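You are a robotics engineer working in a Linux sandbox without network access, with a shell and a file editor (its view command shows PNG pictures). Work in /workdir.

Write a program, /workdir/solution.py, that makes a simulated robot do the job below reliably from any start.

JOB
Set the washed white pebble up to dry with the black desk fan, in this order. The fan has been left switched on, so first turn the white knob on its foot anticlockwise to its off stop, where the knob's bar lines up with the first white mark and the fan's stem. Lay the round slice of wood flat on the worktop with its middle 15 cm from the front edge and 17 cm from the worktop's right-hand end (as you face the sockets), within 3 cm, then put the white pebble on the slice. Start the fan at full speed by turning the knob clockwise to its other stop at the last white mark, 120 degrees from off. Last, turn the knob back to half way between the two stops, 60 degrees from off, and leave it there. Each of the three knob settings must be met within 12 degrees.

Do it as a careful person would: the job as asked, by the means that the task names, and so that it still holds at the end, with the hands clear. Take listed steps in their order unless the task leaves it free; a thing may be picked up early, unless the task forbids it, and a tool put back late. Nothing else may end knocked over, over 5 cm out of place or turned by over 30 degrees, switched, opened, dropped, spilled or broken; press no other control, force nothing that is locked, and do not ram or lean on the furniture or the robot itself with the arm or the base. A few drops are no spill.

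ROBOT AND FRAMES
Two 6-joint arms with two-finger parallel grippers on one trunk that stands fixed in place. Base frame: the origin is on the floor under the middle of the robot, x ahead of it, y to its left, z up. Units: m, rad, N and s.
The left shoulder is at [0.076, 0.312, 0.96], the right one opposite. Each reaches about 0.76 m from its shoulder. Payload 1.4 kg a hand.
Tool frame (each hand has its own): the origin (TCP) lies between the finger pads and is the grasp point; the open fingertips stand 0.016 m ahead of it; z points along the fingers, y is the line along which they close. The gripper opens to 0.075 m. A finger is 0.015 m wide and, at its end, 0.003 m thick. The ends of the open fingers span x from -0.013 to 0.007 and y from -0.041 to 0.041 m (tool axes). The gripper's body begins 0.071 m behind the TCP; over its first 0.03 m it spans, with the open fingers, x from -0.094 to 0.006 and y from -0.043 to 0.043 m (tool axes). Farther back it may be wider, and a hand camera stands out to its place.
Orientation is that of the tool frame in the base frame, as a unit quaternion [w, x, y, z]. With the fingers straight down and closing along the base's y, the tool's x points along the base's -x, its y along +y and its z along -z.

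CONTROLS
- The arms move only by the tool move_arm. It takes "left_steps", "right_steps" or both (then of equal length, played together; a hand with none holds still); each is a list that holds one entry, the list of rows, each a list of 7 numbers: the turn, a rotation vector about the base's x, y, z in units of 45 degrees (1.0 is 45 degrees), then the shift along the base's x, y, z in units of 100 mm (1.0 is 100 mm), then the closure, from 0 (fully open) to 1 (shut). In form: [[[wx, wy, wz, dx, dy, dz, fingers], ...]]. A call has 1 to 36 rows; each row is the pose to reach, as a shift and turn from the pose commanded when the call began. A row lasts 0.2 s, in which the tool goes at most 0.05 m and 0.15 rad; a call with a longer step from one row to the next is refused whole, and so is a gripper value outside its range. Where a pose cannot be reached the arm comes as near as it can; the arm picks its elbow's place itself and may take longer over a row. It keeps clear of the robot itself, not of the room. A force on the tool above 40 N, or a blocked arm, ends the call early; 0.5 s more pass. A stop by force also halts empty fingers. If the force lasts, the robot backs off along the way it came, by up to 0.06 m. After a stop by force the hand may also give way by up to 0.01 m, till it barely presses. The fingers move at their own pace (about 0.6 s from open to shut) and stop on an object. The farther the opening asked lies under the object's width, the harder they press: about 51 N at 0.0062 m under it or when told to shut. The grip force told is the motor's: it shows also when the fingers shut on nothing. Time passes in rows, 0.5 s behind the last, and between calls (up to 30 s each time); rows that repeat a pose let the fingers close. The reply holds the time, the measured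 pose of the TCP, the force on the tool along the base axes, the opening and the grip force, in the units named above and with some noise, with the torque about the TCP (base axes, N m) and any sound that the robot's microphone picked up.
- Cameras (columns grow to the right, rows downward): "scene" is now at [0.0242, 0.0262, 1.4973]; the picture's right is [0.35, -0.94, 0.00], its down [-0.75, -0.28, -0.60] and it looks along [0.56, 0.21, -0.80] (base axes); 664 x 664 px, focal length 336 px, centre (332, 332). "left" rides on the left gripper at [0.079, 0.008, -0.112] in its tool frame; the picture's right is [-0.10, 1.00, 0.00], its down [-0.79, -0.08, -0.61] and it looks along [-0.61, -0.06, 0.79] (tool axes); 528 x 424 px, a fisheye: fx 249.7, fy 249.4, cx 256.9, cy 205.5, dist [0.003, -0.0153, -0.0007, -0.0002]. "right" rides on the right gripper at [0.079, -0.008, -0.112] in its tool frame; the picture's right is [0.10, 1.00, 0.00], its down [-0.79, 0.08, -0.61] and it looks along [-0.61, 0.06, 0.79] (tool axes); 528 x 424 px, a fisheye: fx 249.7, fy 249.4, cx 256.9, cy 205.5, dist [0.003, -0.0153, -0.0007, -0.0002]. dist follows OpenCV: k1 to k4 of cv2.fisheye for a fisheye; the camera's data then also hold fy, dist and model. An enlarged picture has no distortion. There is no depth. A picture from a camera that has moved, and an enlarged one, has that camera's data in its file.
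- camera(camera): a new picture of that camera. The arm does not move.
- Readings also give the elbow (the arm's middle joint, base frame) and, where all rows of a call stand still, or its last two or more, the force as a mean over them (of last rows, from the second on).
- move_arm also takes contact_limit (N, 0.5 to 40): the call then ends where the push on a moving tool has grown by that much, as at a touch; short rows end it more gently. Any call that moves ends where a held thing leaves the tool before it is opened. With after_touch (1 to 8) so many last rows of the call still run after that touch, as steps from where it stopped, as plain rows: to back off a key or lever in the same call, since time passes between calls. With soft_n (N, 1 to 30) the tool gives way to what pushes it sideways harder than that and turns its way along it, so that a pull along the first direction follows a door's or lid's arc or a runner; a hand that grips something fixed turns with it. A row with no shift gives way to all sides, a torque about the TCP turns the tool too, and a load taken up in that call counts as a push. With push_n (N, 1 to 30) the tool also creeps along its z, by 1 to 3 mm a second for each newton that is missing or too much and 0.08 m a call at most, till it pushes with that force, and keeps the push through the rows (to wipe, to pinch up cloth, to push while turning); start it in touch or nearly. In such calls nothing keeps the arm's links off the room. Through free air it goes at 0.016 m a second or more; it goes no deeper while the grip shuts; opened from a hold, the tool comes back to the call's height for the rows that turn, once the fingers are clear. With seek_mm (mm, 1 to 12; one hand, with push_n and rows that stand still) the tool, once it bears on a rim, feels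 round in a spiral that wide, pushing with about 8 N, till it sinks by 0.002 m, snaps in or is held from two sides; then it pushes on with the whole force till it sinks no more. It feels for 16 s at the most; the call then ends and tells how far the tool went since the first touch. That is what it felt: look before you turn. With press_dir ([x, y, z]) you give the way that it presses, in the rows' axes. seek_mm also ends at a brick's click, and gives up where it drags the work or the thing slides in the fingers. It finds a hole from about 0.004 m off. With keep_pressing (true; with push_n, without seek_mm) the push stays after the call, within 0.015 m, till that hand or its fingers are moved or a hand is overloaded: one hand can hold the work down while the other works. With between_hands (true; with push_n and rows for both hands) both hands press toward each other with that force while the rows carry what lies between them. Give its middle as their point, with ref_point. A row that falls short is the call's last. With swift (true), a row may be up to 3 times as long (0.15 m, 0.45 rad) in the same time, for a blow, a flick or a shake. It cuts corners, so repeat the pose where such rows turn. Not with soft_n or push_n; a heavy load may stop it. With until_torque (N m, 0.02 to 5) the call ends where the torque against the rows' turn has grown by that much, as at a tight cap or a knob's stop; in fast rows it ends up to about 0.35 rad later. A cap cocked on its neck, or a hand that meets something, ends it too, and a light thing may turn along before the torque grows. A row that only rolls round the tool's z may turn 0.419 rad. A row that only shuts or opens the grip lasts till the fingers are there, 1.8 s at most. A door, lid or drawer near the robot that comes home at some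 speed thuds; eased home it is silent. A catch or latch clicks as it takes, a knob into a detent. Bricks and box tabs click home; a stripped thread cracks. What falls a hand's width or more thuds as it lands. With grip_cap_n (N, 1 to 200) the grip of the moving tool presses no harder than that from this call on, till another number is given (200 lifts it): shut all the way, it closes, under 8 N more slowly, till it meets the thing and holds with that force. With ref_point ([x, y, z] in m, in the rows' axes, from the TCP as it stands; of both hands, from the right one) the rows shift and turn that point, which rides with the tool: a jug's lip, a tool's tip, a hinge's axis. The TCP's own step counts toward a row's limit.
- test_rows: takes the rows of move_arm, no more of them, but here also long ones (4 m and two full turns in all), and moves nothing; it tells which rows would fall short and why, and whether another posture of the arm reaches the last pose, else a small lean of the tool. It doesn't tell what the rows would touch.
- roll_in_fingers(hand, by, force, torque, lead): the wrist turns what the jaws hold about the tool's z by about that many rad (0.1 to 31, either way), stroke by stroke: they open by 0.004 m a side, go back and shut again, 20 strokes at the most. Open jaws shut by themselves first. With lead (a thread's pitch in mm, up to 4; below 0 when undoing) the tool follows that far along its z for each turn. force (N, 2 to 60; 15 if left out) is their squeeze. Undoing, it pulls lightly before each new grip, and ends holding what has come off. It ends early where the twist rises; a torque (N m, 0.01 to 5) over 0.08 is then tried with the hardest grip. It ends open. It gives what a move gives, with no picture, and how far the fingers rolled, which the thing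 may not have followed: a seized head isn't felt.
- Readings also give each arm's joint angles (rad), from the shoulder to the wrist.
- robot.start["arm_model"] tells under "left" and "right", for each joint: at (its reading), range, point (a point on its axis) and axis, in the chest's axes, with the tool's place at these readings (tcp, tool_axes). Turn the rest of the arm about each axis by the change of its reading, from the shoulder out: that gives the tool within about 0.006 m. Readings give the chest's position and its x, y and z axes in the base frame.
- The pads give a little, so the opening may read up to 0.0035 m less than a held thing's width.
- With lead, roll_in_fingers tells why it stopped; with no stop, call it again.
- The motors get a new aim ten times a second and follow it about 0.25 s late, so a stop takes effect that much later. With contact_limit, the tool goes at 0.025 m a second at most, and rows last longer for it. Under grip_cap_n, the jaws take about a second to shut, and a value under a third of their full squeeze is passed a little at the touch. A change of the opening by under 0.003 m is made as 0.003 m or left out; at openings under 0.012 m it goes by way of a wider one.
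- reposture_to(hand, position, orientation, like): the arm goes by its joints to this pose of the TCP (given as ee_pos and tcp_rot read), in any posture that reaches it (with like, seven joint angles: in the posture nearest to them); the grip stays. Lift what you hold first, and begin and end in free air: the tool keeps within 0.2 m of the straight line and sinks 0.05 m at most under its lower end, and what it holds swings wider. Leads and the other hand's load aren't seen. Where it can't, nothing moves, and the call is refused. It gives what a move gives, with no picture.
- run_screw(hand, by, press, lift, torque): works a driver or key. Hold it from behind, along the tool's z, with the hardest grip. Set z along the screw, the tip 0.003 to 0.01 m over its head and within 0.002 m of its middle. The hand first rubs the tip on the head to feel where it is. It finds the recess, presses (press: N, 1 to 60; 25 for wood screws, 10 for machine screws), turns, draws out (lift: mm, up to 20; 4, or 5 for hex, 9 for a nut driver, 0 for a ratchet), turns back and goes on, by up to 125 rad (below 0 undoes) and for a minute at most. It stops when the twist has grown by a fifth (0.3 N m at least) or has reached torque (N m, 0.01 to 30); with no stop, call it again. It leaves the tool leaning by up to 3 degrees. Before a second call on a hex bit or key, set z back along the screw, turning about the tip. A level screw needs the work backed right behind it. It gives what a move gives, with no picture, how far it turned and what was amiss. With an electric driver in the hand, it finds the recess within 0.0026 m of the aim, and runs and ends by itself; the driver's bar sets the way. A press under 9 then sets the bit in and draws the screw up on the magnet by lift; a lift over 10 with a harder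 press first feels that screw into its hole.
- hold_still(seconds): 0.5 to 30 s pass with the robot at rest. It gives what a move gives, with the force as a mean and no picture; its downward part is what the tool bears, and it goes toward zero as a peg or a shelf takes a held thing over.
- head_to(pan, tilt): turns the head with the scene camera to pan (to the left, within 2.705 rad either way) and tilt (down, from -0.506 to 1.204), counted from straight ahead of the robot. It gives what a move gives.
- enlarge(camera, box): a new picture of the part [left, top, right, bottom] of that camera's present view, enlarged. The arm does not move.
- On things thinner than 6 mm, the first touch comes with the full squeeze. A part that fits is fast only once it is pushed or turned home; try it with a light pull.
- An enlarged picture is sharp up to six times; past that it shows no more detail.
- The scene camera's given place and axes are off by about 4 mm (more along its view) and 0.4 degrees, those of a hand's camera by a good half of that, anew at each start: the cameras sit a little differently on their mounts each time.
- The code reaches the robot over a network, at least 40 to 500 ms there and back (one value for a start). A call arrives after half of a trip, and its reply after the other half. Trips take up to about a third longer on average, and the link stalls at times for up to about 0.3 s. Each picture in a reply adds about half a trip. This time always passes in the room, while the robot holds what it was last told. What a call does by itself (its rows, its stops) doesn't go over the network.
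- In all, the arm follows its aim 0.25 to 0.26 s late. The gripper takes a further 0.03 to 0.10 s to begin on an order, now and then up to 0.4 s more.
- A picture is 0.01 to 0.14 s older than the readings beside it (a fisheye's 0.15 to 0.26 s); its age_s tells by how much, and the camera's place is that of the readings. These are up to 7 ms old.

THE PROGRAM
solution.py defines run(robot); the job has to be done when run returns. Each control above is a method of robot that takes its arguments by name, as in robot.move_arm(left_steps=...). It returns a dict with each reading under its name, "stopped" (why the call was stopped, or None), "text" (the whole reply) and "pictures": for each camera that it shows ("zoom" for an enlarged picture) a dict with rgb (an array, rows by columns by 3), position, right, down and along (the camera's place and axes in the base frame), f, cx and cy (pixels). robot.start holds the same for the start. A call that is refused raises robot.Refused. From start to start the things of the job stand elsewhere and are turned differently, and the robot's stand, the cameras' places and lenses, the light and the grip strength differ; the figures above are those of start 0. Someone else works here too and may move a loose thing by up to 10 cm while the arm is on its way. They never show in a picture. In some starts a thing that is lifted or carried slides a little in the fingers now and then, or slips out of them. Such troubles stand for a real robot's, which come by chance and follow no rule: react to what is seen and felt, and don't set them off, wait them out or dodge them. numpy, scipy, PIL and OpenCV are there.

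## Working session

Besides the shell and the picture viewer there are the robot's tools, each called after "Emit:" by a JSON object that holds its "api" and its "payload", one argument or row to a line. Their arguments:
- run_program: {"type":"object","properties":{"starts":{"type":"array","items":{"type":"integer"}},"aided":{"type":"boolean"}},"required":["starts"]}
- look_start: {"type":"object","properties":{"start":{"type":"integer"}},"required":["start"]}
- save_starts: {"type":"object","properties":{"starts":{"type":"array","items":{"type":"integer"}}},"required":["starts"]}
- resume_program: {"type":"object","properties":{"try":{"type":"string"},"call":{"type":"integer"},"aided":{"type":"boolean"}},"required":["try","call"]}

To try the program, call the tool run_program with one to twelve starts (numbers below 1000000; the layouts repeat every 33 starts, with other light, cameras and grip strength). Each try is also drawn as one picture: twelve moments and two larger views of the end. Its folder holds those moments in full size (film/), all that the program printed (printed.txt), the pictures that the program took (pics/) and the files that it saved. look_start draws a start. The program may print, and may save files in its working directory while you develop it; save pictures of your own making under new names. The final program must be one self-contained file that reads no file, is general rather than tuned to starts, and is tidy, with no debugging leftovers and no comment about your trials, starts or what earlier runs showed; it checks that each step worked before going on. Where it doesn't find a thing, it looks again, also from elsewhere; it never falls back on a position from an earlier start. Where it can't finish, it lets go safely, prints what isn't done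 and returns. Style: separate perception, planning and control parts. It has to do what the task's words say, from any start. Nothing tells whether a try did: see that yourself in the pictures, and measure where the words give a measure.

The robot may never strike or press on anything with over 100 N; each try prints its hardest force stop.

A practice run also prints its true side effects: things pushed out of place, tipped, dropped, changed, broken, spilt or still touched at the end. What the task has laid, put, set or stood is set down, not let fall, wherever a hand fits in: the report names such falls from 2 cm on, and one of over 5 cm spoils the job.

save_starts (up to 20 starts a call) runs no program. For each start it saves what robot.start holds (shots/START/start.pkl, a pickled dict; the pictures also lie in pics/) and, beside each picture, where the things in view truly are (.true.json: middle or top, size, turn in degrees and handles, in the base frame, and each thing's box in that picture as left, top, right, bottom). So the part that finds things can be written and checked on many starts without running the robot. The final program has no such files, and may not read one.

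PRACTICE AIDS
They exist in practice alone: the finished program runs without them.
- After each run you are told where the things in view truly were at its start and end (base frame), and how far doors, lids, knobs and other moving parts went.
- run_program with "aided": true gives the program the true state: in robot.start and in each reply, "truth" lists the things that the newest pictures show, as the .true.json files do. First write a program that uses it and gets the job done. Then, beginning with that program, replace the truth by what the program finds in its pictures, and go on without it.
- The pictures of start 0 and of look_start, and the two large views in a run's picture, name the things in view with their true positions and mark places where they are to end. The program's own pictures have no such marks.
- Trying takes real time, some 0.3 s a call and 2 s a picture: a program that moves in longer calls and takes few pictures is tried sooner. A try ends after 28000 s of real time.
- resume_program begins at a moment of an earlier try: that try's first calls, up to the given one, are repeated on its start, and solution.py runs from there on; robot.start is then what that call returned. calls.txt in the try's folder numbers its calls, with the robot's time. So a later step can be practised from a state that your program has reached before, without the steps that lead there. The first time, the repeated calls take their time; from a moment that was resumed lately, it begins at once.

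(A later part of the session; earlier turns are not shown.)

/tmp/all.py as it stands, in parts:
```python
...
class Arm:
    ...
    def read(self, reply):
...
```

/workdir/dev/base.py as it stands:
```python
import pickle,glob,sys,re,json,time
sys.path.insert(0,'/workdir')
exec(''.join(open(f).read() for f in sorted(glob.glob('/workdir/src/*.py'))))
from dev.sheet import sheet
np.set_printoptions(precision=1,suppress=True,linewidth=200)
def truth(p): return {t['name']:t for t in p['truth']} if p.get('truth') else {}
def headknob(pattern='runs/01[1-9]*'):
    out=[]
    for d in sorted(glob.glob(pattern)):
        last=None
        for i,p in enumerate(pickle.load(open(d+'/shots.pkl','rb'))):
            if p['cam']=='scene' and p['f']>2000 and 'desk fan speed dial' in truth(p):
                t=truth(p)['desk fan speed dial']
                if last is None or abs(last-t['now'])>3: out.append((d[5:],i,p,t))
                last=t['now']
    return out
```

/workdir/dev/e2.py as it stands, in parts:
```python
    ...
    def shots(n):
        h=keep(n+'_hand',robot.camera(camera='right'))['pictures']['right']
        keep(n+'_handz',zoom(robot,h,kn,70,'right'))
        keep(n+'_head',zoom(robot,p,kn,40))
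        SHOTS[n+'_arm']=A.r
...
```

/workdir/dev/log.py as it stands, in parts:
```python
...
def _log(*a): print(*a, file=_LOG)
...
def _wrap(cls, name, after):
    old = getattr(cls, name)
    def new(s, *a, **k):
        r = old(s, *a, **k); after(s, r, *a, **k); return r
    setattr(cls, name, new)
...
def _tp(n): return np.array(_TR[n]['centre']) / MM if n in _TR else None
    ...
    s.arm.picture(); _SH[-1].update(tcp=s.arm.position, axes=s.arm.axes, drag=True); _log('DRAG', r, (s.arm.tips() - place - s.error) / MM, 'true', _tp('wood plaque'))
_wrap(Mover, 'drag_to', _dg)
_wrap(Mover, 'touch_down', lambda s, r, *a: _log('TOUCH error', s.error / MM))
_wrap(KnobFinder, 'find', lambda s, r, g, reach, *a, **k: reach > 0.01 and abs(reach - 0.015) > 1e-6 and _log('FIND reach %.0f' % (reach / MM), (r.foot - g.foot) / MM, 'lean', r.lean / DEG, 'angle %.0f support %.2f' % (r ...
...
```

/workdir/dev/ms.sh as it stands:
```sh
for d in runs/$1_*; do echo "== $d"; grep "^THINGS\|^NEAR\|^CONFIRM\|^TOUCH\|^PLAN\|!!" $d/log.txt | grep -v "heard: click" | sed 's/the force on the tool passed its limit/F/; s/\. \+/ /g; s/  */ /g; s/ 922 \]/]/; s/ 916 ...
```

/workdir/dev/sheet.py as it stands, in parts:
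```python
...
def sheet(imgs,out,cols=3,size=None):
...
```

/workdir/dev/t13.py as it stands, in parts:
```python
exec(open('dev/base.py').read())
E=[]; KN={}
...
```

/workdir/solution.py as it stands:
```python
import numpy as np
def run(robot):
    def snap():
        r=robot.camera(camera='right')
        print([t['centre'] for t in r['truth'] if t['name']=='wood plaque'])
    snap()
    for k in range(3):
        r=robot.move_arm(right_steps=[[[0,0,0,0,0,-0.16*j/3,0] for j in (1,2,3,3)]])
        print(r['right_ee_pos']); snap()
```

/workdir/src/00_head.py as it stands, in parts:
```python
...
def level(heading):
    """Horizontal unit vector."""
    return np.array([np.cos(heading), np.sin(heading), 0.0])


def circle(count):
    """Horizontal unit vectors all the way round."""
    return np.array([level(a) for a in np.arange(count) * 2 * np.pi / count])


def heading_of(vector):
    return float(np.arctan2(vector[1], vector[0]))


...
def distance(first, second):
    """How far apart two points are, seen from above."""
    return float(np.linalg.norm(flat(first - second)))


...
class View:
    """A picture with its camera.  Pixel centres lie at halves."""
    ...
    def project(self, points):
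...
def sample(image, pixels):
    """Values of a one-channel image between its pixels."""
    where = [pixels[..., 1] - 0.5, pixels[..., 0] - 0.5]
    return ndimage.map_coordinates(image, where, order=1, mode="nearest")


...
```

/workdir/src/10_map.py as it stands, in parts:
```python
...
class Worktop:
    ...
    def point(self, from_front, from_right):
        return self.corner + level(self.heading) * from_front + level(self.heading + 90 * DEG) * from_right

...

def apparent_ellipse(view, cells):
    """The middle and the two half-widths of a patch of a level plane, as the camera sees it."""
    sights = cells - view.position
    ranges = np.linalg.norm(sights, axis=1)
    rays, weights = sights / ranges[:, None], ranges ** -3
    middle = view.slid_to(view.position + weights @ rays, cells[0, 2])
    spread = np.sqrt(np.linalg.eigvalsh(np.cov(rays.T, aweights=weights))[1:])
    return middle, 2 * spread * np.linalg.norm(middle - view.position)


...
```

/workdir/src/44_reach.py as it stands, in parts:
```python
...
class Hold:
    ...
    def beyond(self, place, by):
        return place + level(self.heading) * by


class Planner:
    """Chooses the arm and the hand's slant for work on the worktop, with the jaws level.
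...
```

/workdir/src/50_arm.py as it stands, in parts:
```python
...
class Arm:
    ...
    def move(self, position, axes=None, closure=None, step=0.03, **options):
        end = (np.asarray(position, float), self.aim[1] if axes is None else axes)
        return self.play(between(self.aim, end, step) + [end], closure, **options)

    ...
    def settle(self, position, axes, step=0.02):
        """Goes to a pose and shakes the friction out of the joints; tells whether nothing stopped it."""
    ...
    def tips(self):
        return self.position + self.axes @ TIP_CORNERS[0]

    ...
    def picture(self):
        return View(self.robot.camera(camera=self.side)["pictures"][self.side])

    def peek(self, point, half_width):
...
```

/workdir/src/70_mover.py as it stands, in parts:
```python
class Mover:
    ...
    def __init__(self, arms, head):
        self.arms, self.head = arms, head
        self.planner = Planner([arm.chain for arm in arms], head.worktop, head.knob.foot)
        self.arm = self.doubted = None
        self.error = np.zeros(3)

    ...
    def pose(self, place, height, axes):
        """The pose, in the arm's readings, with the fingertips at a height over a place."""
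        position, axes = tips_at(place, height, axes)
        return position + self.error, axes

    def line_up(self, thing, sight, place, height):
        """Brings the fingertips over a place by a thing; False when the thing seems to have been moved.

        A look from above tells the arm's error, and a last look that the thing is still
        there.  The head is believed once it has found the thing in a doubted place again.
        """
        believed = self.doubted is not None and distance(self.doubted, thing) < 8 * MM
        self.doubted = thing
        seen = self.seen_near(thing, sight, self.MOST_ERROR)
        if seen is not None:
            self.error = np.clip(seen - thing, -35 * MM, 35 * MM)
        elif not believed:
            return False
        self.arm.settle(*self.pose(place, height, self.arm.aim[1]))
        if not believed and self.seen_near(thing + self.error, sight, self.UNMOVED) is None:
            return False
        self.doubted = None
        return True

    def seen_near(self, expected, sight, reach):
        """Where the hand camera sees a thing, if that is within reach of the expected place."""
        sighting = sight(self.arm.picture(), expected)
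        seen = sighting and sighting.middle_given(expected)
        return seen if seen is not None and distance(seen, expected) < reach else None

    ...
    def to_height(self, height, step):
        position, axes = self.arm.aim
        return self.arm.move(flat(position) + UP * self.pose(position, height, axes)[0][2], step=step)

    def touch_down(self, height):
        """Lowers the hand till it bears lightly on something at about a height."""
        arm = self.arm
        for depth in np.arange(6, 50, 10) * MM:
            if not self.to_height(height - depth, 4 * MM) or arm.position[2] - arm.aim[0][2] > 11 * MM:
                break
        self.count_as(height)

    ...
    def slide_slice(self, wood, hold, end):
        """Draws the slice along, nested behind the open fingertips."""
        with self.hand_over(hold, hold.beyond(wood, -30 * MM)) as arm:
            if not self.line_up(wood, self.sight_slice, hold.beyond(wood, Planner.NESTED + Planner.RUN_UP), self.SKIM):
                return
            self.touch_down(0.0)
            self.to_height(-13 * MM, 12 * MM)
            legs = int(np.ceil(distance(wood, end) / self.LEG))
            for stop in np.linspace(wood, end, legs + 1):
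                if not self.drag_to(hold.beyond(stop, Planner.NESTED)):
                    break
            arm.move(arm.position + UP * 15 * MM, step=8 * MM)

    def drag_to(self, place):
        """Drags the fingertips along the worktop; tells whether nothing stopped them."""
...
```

```bash
cd /workdir; python - <<'EOF'
from dev.sub import sub
sub('src/10_map.py','''def apparent_ellipse(''','''def is_nested(view, tips, heading):
    """Whether the slice's yellow top lies squarely behind the open fingertips, which touch the worktop."""
    colour = np.log(cv2.blur(view.rgb, (5, 5)) + 8.0)
    yellow = colour[..., 1] - colour[..., 2]

    def along(side, nearest, farthest, height):
        line = tips + UP * height - np.linspace(nearest, farthest, 15)[:, None] * level(heading)
        return [np.median(sample(yellow, view.project(line + level(heading + 90 * DEG) * s))) for s in (side, -side)]

    return min(along(18 * MM, 30 * MM, 55 * MM, SLICE_HEIGHT)) > max(along(90 * MM, 10 * MM, 120 * MM, 0)) + 0.1


def apparent_ellipse(''')
EOF
cat > dev/t15.py <<'EOF'
exec(open('dev/base.py').read().replace("for f in sorted(glob.glob('/workdir/src/*.py'))))","for f in sorted(glob.glob('/workdir/src/*.py'))).replace(', SLICE_HEIGHT)) > max(',', SLICE_HEIGHT)) - max(').replace('120 * MM, 0)) + 0.1','120 * MM, 0))'))"))
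np.set_printoptions(precision=2)
A=[]
for d in sorted(glob.glob('runs/028*')+glob.glob('runs/03*')):
    try: S=pickle.load(open(d+'/shots.pkl','rb'))
    except Exception: continue
    for i,p in enumerate(S):
        if p.get('drag'):
            v=View(p); tips=p['tcp']+p['axes']@TIP_CORNERS[0]; h=heading_of(p['axes'][:,2])
            r=np.array([is_nested(v,tips+level(h+90*DEG)*k*MM,h) for k in (-70,-45,-35,-25,-12,0,12,25,35,45,70)]); A.append(r)
            if r[5]<.2 or len(sys.argv)>1: print(d[5:],i,r)
A=np.array(A); print(len(A)); print(np.percentile(A,[0,10,50,90,100],axis=0)); print((A>.1).mean(0))
EOF
python dev/t15.py
```

```text
028_start19 6 [-0.21 -0.31 -0.31 -0.32 -0.66 -0.7  -0.77 -0.76 -0.77 -0.75 -0.75]
028_start19 7 [-0.24 -0.26 -0.26 -0.22 -0.53 -0.09 -0.06 -0.07 -0.34 -0.52 -0.79]
028_start19 8 [-0.24 -0.23 -0.27 -0.23  0.02  0.02  0.04 -0.08 -0.07 -0.05 -0.46]
028_start19 9 [-0.2  -0.19 -0.1  -0.1   0.07  0.06  0.05 -0.05 -0.03  0.02 -0.36]
028_start30 12 [-0.25 -0.04 -0.11 -0.01 -0.4  -0.53 -0.1  -0.39 -0.68 -0.49 -0.84]
028_start30 20 [-0.4  -0.04 -0.19  0.23  0.22  0.19  0.25 -0.02 -0.24 -0.39 -0.51]
028_start6 6 [-0.23 -0.02  0.07  0.01  0.04  0.17  0.21  0.06 -0.23 -0.44 -0.46]
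34
[[-0.43 -0.31 -0.38 -0.32 -0.66 -0.7  -0.77 -0.76 -0.77 -0.75 -0.84]
 [-0.4  -0.23 -0.24 -0.19  0.02  0.03  0.05 -0.12 -0.29 -0.42 -0.51]
 [-0.27 -0.04 -0.06  0.    0.22  0.24  0.25 -0.02 -0.11 -0.26 -0.46]
 [-0.2   0.07  0.09  0.24  0.26  0.29  0.28  0.09 -0.03 -0.   -0.32]
 [-0.19  0.12  0.26  0.27  0.28  0.31  0.31  0.24  0.    0.19 -0.23]]
[0.   0.03 0.06 0.41 0.82 0.85 0.85 0.12 0.   0.09 0.  ]
```

```bash
cd /workdir; python - <<'EOF'
import re
s=open('src/10_map.py').read()
a=s.index('def is_nested'); b=s.index('def apparent_ellipse')
s=s[:a]+'''def yellowness(view, middle, heading):
    """How yellow the paler of two short strips is, which lie along a heading on either side of a point."""
    colour = np.log(cv2.blur(view.rgb, (5, 5)) + 8.0)
    strip = middle + np.linspace(-13, 13, 15)[:, None] * MM * level(heading)
    sides = (strip + level(heading + 90 * DEG) * side * MM for side in (-18, 18))
    return min(np.median(sample(colour[..., 1] - colour[..., 2], view.project(side))) for side in sides)


'''+s[b:]
open('src/10_map.py','w').write(s)
EOF
cat > dev/t15.py <<'EOF'
exec(open('dev/base.py').read())
np.set_printoptions(precision=2)
num=lambda s:np.array([float(x) for x in re.findall(r'-?\d+\.?\d*',s)])
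A=[]
for d in sorted(glob.glob('runs/028*')+glob.glob('runs/03*')):
    try: S=pickle.load(open(d+'/shots.pkl','rb'))
    except Exception: continue
    for l in open(d+'/log.txt'):
        if l.startswith('  pic'): last=int(l.split()[1])
        if l.startswith('THINGS'): wood=num(l)[:3]*MM
        if l.startswith('PLAN'): h=num(l)[0]*DEG
        if l.startswith('CONFIRM True'): tint=yellowness(View(S[last]),wood+num(l)*MM,h)
        if l.startswith('DRAG') and S[last].get('drag'):
            p=S[last]; v=View(p); tips=p['tcp']+p['axes']@TIP_CORNERS[0]
            r=np.array([yellowness(v,tips-level(h)*.042+UP*.012+level(h+90*DEG)*k*MM,h)-tint for k in (-70,-45,-35,-25,-12,0,12,25,35,45,70)]); A.append(r)
            if r[5]<-.07 or len(sys.argv)>1: print(d[5:],last,'%.2f'%tint,r)
A=np.array(A); print(len(A)); print(np.percentile(A,[0,10,50,90,100],axis=0)); print((A>-.13).mean(0))
EOF
python dev/t15.py
```

```text
028_start19 6 0.45 [-0.21 -0.33 -0.33 -0.35 -0.33 -0.33 -0.35 -0.31 -0.29 -0.27 -0.31]
028_start19 7 0.45 [-0.24 -0.32 -0.29 -0.25 -0.29 -0.3  -0.26 -0.31 -0.33 -0.24 -0.34]
028_start19 8 0.45 [-0.25 -0.29 -0.3  -0.27 -0.25 -0.3  -0.27 -0.36 -0.34 -0.25 -0.35]
028_start19 9 0.45 [-0.2  -0.25 -0.21 -0.19 -0.26 -0.25 -0.25 -0.33 -0.35 -0.23 -0.36]
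028_start30 12 0.46 [-0.27 -0.33 -0.25 -0.25 -0.36 -0.25 -0.16 -0.27 -0.43 -0.17 -0.43]
028_start6 6 0.45 [-0.27 -0.25 -0.23 -0.27 -0.23 -0.16 -0.12 -0.26 -0.47 -0.47 -0.47]
34
[[-0.46 -0.33 -0.44 -0.45 -0.36 -0.33 -0.35 -0.41 -0.51 -0.52 -0.53]
 [-0.42 -0.29 -0.36 -0.39 -0.26 -0.25 -0.22 -0.35 -0.47 -0.47 -0.52]
 [-0.29 -0.25 -0.28 -0.22 -0.03 -0.02 -0.03 -0.27 -0.35 -0.3  -0.45]
 [-0.22 -0.2  -0.2  -0.04 -0.01 -0.   -0.01 -0.19 -0.26 -0.18 -0.31]
 [-0.19 -0.08 -0.03 -0.03 -0.    0.01  0.01 -0.03 -0.24 -0.03 -0.25]]
[0.   0.03 0.03 0.38 0.82 0.82 0.85 0.06 0.   0.09 0.  ]
```

```bash
cd /workdir; cat > dev/t16.py <<'EOF'
exec(open('dev/base.py').read())
out=[]
for d,ids in (('028_start19',(6,7,9,13)),('028_start30',(6,12,13,20)),('028_start6',(6,7,10)),('028_start31',(9,))):
    S=pickle.load(open(f'runs/{d}/shots.pkl','rb'))
    for i in ids:
        p=S[i]; v=View(p); tips=p['tcp']+p['axes']@TIP_CORNERS[0]; h=heading_of(p['axes'][:,2])
        im=cv2.resize(v.rgb,None,fx=2,fy=2)
        for s in (-18,18):
            for b in (29,42,55):
                cv2.circle(im,tuple((2*v.project(tips-level(h)*b*MM+UP*.012+level(h+90*DEG)*s*MM)).astype(int)),3,(255,0,0),-1)
        for s in (-38,38): cv2.circle(im,tuple((2*v.project(tips+level(h+90*DEG)*s*MM)).astype(int)),3,(0,255,255),-1)
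        out.append((d[-2:]+':%d'%i,im[:500,160:900]))
sheet(out,'view/a.jpg',cols=4,size=420)
EOF
python dev/t16.py
```

```text
(no output)
```

View /workdir/view/a.jpg

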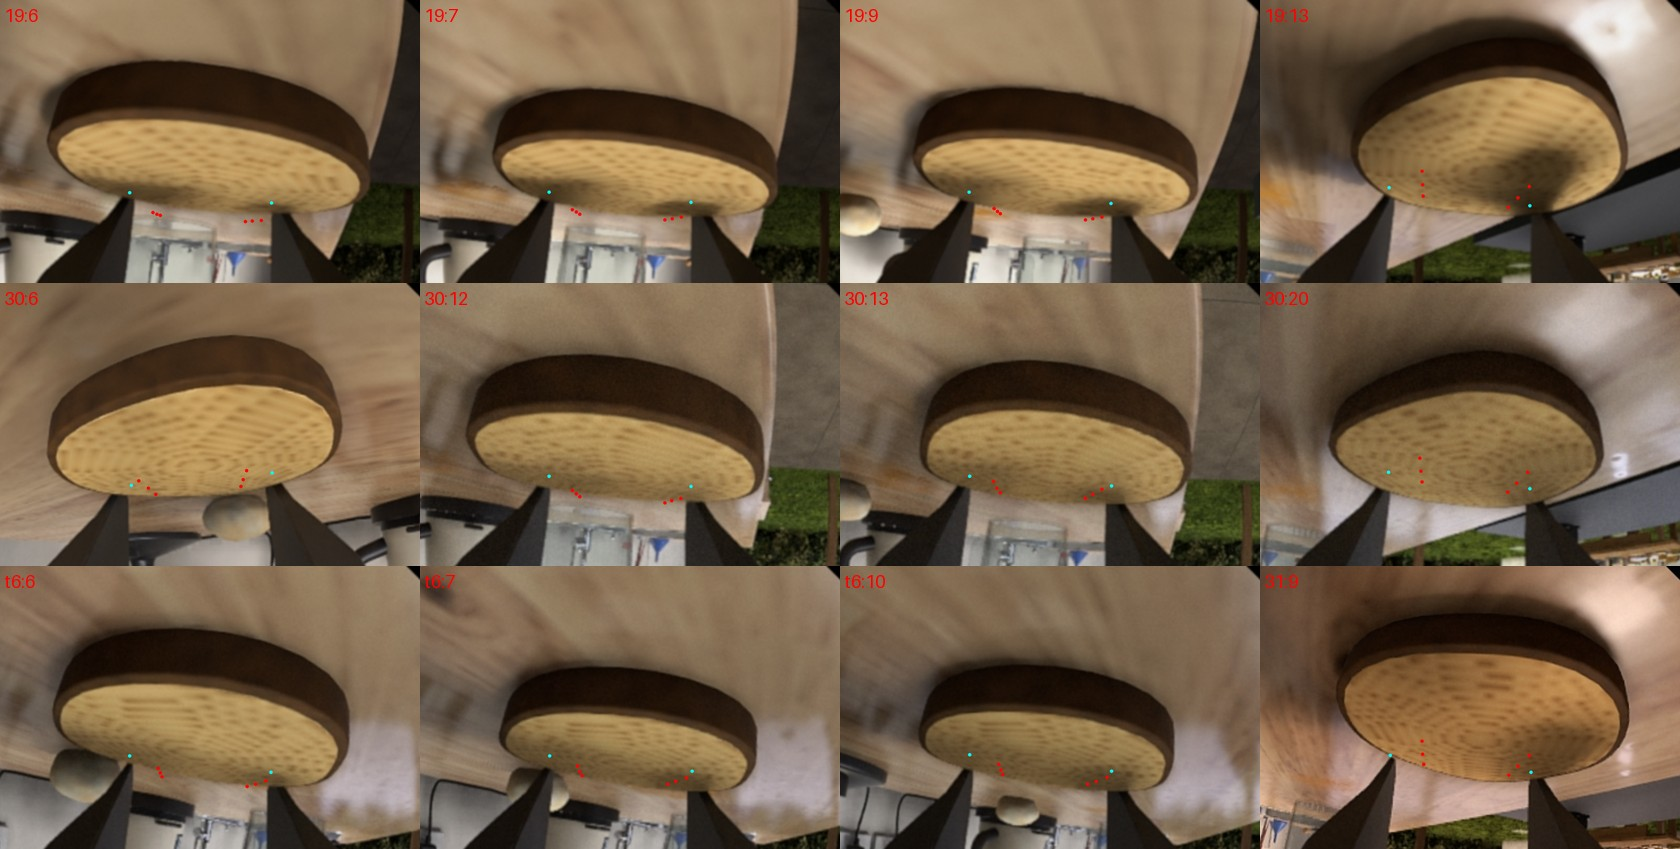

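```bash
cd /workdir; sed -i 's/\*.042+UP\*.012+/*.042+/' dev/t15.py; python dev/t15.py
```

```text
34
[[-0.43 -0.35 -0.44 -0.03 -0.03 -0.03 -0.04 -0.04 -0.42 -0.47 -0.53]
 [-0.34 -0.33 -0.33 -0.03 -0.02 -0.02 -0.03 -0.04 -0.33 -0.46 -0.47]
 [-0.25 -0.25 -0.16 -0.01 -0.01 -0.01 -0.01 -0.03 -0.09 -0.29 -0.31]
 [-0.2  -0.14 -0.01  0.    0.    0.    0.01  0.   -0.03 -0.04 -0.03]
 [-0.16 -0.08 -0.    0.02  0.01  0.01  0.03  0.02 -0.02 -0.02 -0.02]]
[0.   0.09 0.41 1.   1.   1.   1.   1.   0.59 0.18 0.24]
```

```bash
cd /workdir; python - <<'EOF'
from dev.sub import sub
sub('src/10_map.py','for side in (-18, 18)','for side in (-22, 22)')
sub('src/50_arm.py','''        return View(self.robot.camera(camera=self.side)["pictures"][self.side])
''','''        self.camera = View(self.robot.camera(camera=self.side)["pictures"][self.side])
        return self.camera
''')
f='src/70_mover.py'
s=open(f).read()
a=s.index('    def line_up'); b=s.index('    def seen_near')
s=s[:a]+'''    def line_up(self, thing, sight, place, height):
        """Brings the fingertips over a place by a thing; False when the thing seems to have been moved.

        A look from above tells the arm's error, and a last look that the thing is still there.
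        The hand camera's doubts are overruled once the head finds the thing in the same place again.
        """
        self.certain = self.last_sought is not None and distance(self.last_sought, thing) < 8 * MM
        self.last_sought = thing
        seen = self.seen_near(thing, sight, self.MOST_ERROR)
        if seen is not None:
            self.error = np.clip(seen - thing, -35 * MM, 35 * MM)
        elif not self.certain:
            return False
        self.arm.settle(*self.pose(place, height, self.arm.aim[1]))
        return self.certain or self.seen_near(thing + self.error, sight, self.UNMOVED) is not None

'''+s[b:]
open(f,'w').write(s)
sub(f,'''        self.arm = self.doubted = None
''','''        self.arm = self.last_sought = None
        self.certain = False
''')
sub(f,'''            self.touch_down(0.0)
            self.to_height(-13 * MM, 12 * MM)
            legs = int(np.ceil(distance(wood, end) / self.LEG))
            for stop in np.linspace(wood, end, legs + 1):
                if not self.drag_to(hold.beyond(stop, Planner.NESTED)):
                    break
            arm.move(arm.position + UP * 15 * MM, step=8 * MM)
''','''            tint = yellowness(arm.camera, wood + self.error, hold.heading)
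            self.touch_down(0.0)
            self.to_height(-13 * MM, 12 * MM)
            for stop in np.linspace(wood, end, 2 + int(distance(wood, end) / self.LEG)):
                if not self.drag_to(hold.beyond(stop, Planner.NESTED)) or not self.is_nested(hold, tint):
                    break
            arm.move(arm.position + UP * 15 * MM, step=8 * MM)

    def is_nested(self, hold, tint):
        """Whether the slice, of a yellow tint, still lies squarely behind both fingertips."""
        nest = hold.beyond(self.arm.tips(), -Planner.NESTED)
        return self.certain or yellowness(self.arm.picture(), nest, hold.heading) > tint - 0.12
''')
s=open('dev/log.py').read()
a=s.index('def _dg'); b=s.index("_wrap(Mover, 'drag_to', _dg)\n")+len("_wrap(Mover, 'drag_to', _dg)\n")
s=s[:a]+"_wrap(Mover, 'is_nested', lambda s, r, *a: _log('NEST', r, 'true', _tp('wood plaque')))\n"+s[b:]
open('dev/log.py','w').write(s)
sub('dev/ms.sh','^NEAR','^NEST False\\|^NEAR')
EOF
sed -n 1,150p src/70_mover.py
```

```text
class Mover:
    """Slides the slice and carries the pebble.  Each try ends with the arm parked.

    An arm may be centimetres from where it reads, so its own camera says where
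    the thing is, and its fingertips feel for the worktop's level.
    """

    HOVER, SKIM, CARRY = 70 * MM, 48 * MM, 30 * MM
    MOST_ERROR, UNMOVED = 40 * MM, 16 * MM
    LEG = 50 * MM
    SHORT = 5 * MM  # the pebble's lit side makes it look farther than it is

    def __init__(self, arms, head):
        self.arms, self.head = arms, head
        self.planner = Planner([arm.chain for arm in arms], head.worktop, head.knob.foot)
        self.arm = self.last_sought = None
        self.certain = False
        self.error = np.zeros(3)

    @contextmanager
    def hand_over(self, hold, place):
        """Brings the open hand over a place, and afterwards takes it away, empty."""
        arm = self.arm = next(arm for arm in self.arms if arm.chain is hold.chain)
        self.error = np.zeros(3)
        arm.move(*self.planner.gate(hold.chain), closure=0.0)
        try:
            arm.settle(*self.pose(place, self.HOVER, hold.axes), step=0.03)
            yield arm
        finally:
            self.let_go()
            self.to_height(self.HOVER, 15 * MM)
            arm.move(*self.planner.gate(hold.chain))
            arm.park()

    def pose(self, place, height, axes):
        """The pose, in the arm's readings, with the fingertips at a height over a place."""
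        position, axes = tips_at(place, height, axes)
        return position + self.error, axes

    def line_up(self, thing, sight, place, height):
        """Brings the fingertips over a place by a thing; False when the thing seems to have been moved.

        A look from above tells the arm's error, and a last look that the thing is still there.
        The hand camera's doubts are overruled once the head finds the thing in the same place again.
        """
        self.certain = self.last_sought is not None and distance(self.last_sought, thing) < 8 * MM
        self.last_sought = thing
        seen = self.seen_near(thing, sight, self.MOST_ERROR)
        if seen is not None:
            self.error = np.clip(seen - thing, -35 * MM, 35 * MM)
        elif not self.certain:
            return False
        self.arm.settle(*self.pose(place, height, self.arm.aim[1]))
        return self.certain or self.seen_near(thing + self.error, sight, self.UNMOVED) is not None

    def seen_near(self, expected, sight, reach):
        """Where the hand camera sees a thing, if that is within reach of the expected place."""
        sighting = sight(self.arm.picture(), expected)
        seen = sighting and sighting.middle_given(expected)
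        return seen if seen is not None and distance(seen, expected) < reach else None

    def sight_slice(self, view, near):
        return next(filter(None, (find_slice(view, near, 0.15, rise * MM) for rise in (0, 20, -15, 35))), None)

    def sight_pebble(self, view, near):
        return find_pebble(view, near, 0.13, self.head.knob.foot)

    def to_height(self, height, step):
        position, axes = self.arm.aim
        return self.arm.move(flat(position) + UP * self.pose(position, height, axes)[0][2], step=step)

    def touch_down(self, height):
        """Lowers the hand till it bears lightly on something at about a height."""
        arm = self.arm
        for depth in np.arange(6, 50, 10) * MM:
            if not self.to_height(height - depth, 4 * MM) or arm.position[2] - arm.aim[0][2] > 11 * MM:
                break
        self.count_as(height)

    def count_as(self, height):
        """From now on, the hand's present level counts as this height."""
        self.error[2] = self.arm.tips()[2] - WORKTOP_Z - height

    def holding(self):
        return self.arm.closure > 0 and self.arm.gap > 12 * MM

    def let_go(self, height=0.0):
        """Sets down what is held, on something of a height."""
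        if self.holding():
            self.touch_down(height)
            self.to_height(height, 6 * MM)
            self.arm.grip(0.0)

    def advance_slice(self, wood, pebble):
        """Takes the slice on towards its place, or first the pebble out of its way."""
        spare = self.planner.spare_place(wood, pebble, self.head.goal)
        for leeway, pebble_at in ((0, pebble), (15, pebble), (15, spare), (35, pebble), (35, spare), (60, pebble)):
            draw = self.planner.draw(wood, self.head.goal, pebble_at, leeway * MM)
            if draw:
                return self.slide_slice(wood, *draw) if pebble_at is pebble else self.carry_pebble(pebble, spare)
        raise Failure("there is no way to slide the slice to its place")

    def slide_slice(self, wood, hold, end):
        """Draws the slice along, nested behind the open fingertips."""
        with self.hand_over(hold, hold.beyond(wood, -30 * MM)) as arm:
            if not self.line_up(wood, self.sight_slice, hold.beyond(wood, Planner.NESTED + Planner.RUN_UP), self.SKIM):
                return
            tint = yellowness(arm.camera, wood + self.error, hold.heading)
            self.touch_down(0.0)
            self.to_height(-13 * MM, 12 * MM)
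            for stop in np.linspace(wood, end, 2 + int(distance(wood, end) / self.LEG)):
                if not self.drag_to(hold.beyond(stop, Planner.NESTED)) or not self.is_nested(hold, tint):
                    break
            arm.move(arm.position + UP * 15 * MM, step=8 * MM)

    def is_nested(self, hold, tint):
        """Whether the slice, of a yellow tint, still lies squarely behind both fingertips."""
        nest = hold.beyond(self.arm.tips(), -Planner.NESTED)
        return self.certain or yellowness(self.arm.picture(), nest, hold.heading) > tint - 0.12

    def drag_to(self, place):
        """Drags the fingertips along the worktop; tells whether nothing stopped them."""
        for _ in range(4):
            left = flat(place + self.error - self.arm.tips())
            if np.linalg.norm(left) < 4 * MM:
                break
            if not self.arm.shift(left, step=12 * MM):
                return False
        return True

    def carry_pebble(self, pebble, to):
        """Takes the pebble up and sets it down on a point."""
        holds = self.planner.carry(pebble, to)
        if holds is None:
            raise Failure("neither hand can take the pebble there")
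        first, last = holds
        with self.hand_over(first, pebble) as arm:
            lies_at = pebble[2] - PEBBLE_HEIGHT / 2 - WORKTOP_Z
            if not self.line_up(pebble, self.sight_pebble, first.beyond(pebble, -self.SHORT), lies_at + self.SKIM):
                return
            self.touch_down(lies_at)
            self.to_height(lies_at + 2 * MM, 6 * MM)
            arm.grip(1.0)
            self.count_as(lies_at)
            if abs(arm.gap - 2 * PEBBLE_RADIUS) > 12 * MM:
                arm.grip(0.0)
            elif (self.to_height(self.CARRY + 6 * MM, 10 * MM) and self.holding()
                  and arm.settle(*self.pose(last.beyond(to, -self.SHORT), self.CARRY, last.axes))):
                self.let_go(to[2] - WORKTOP_Z)
```

```bash
cd /workdir; cat src/*.py dev/log.py > solution.py; python -c "import solution"
```

```text
(no output)
```

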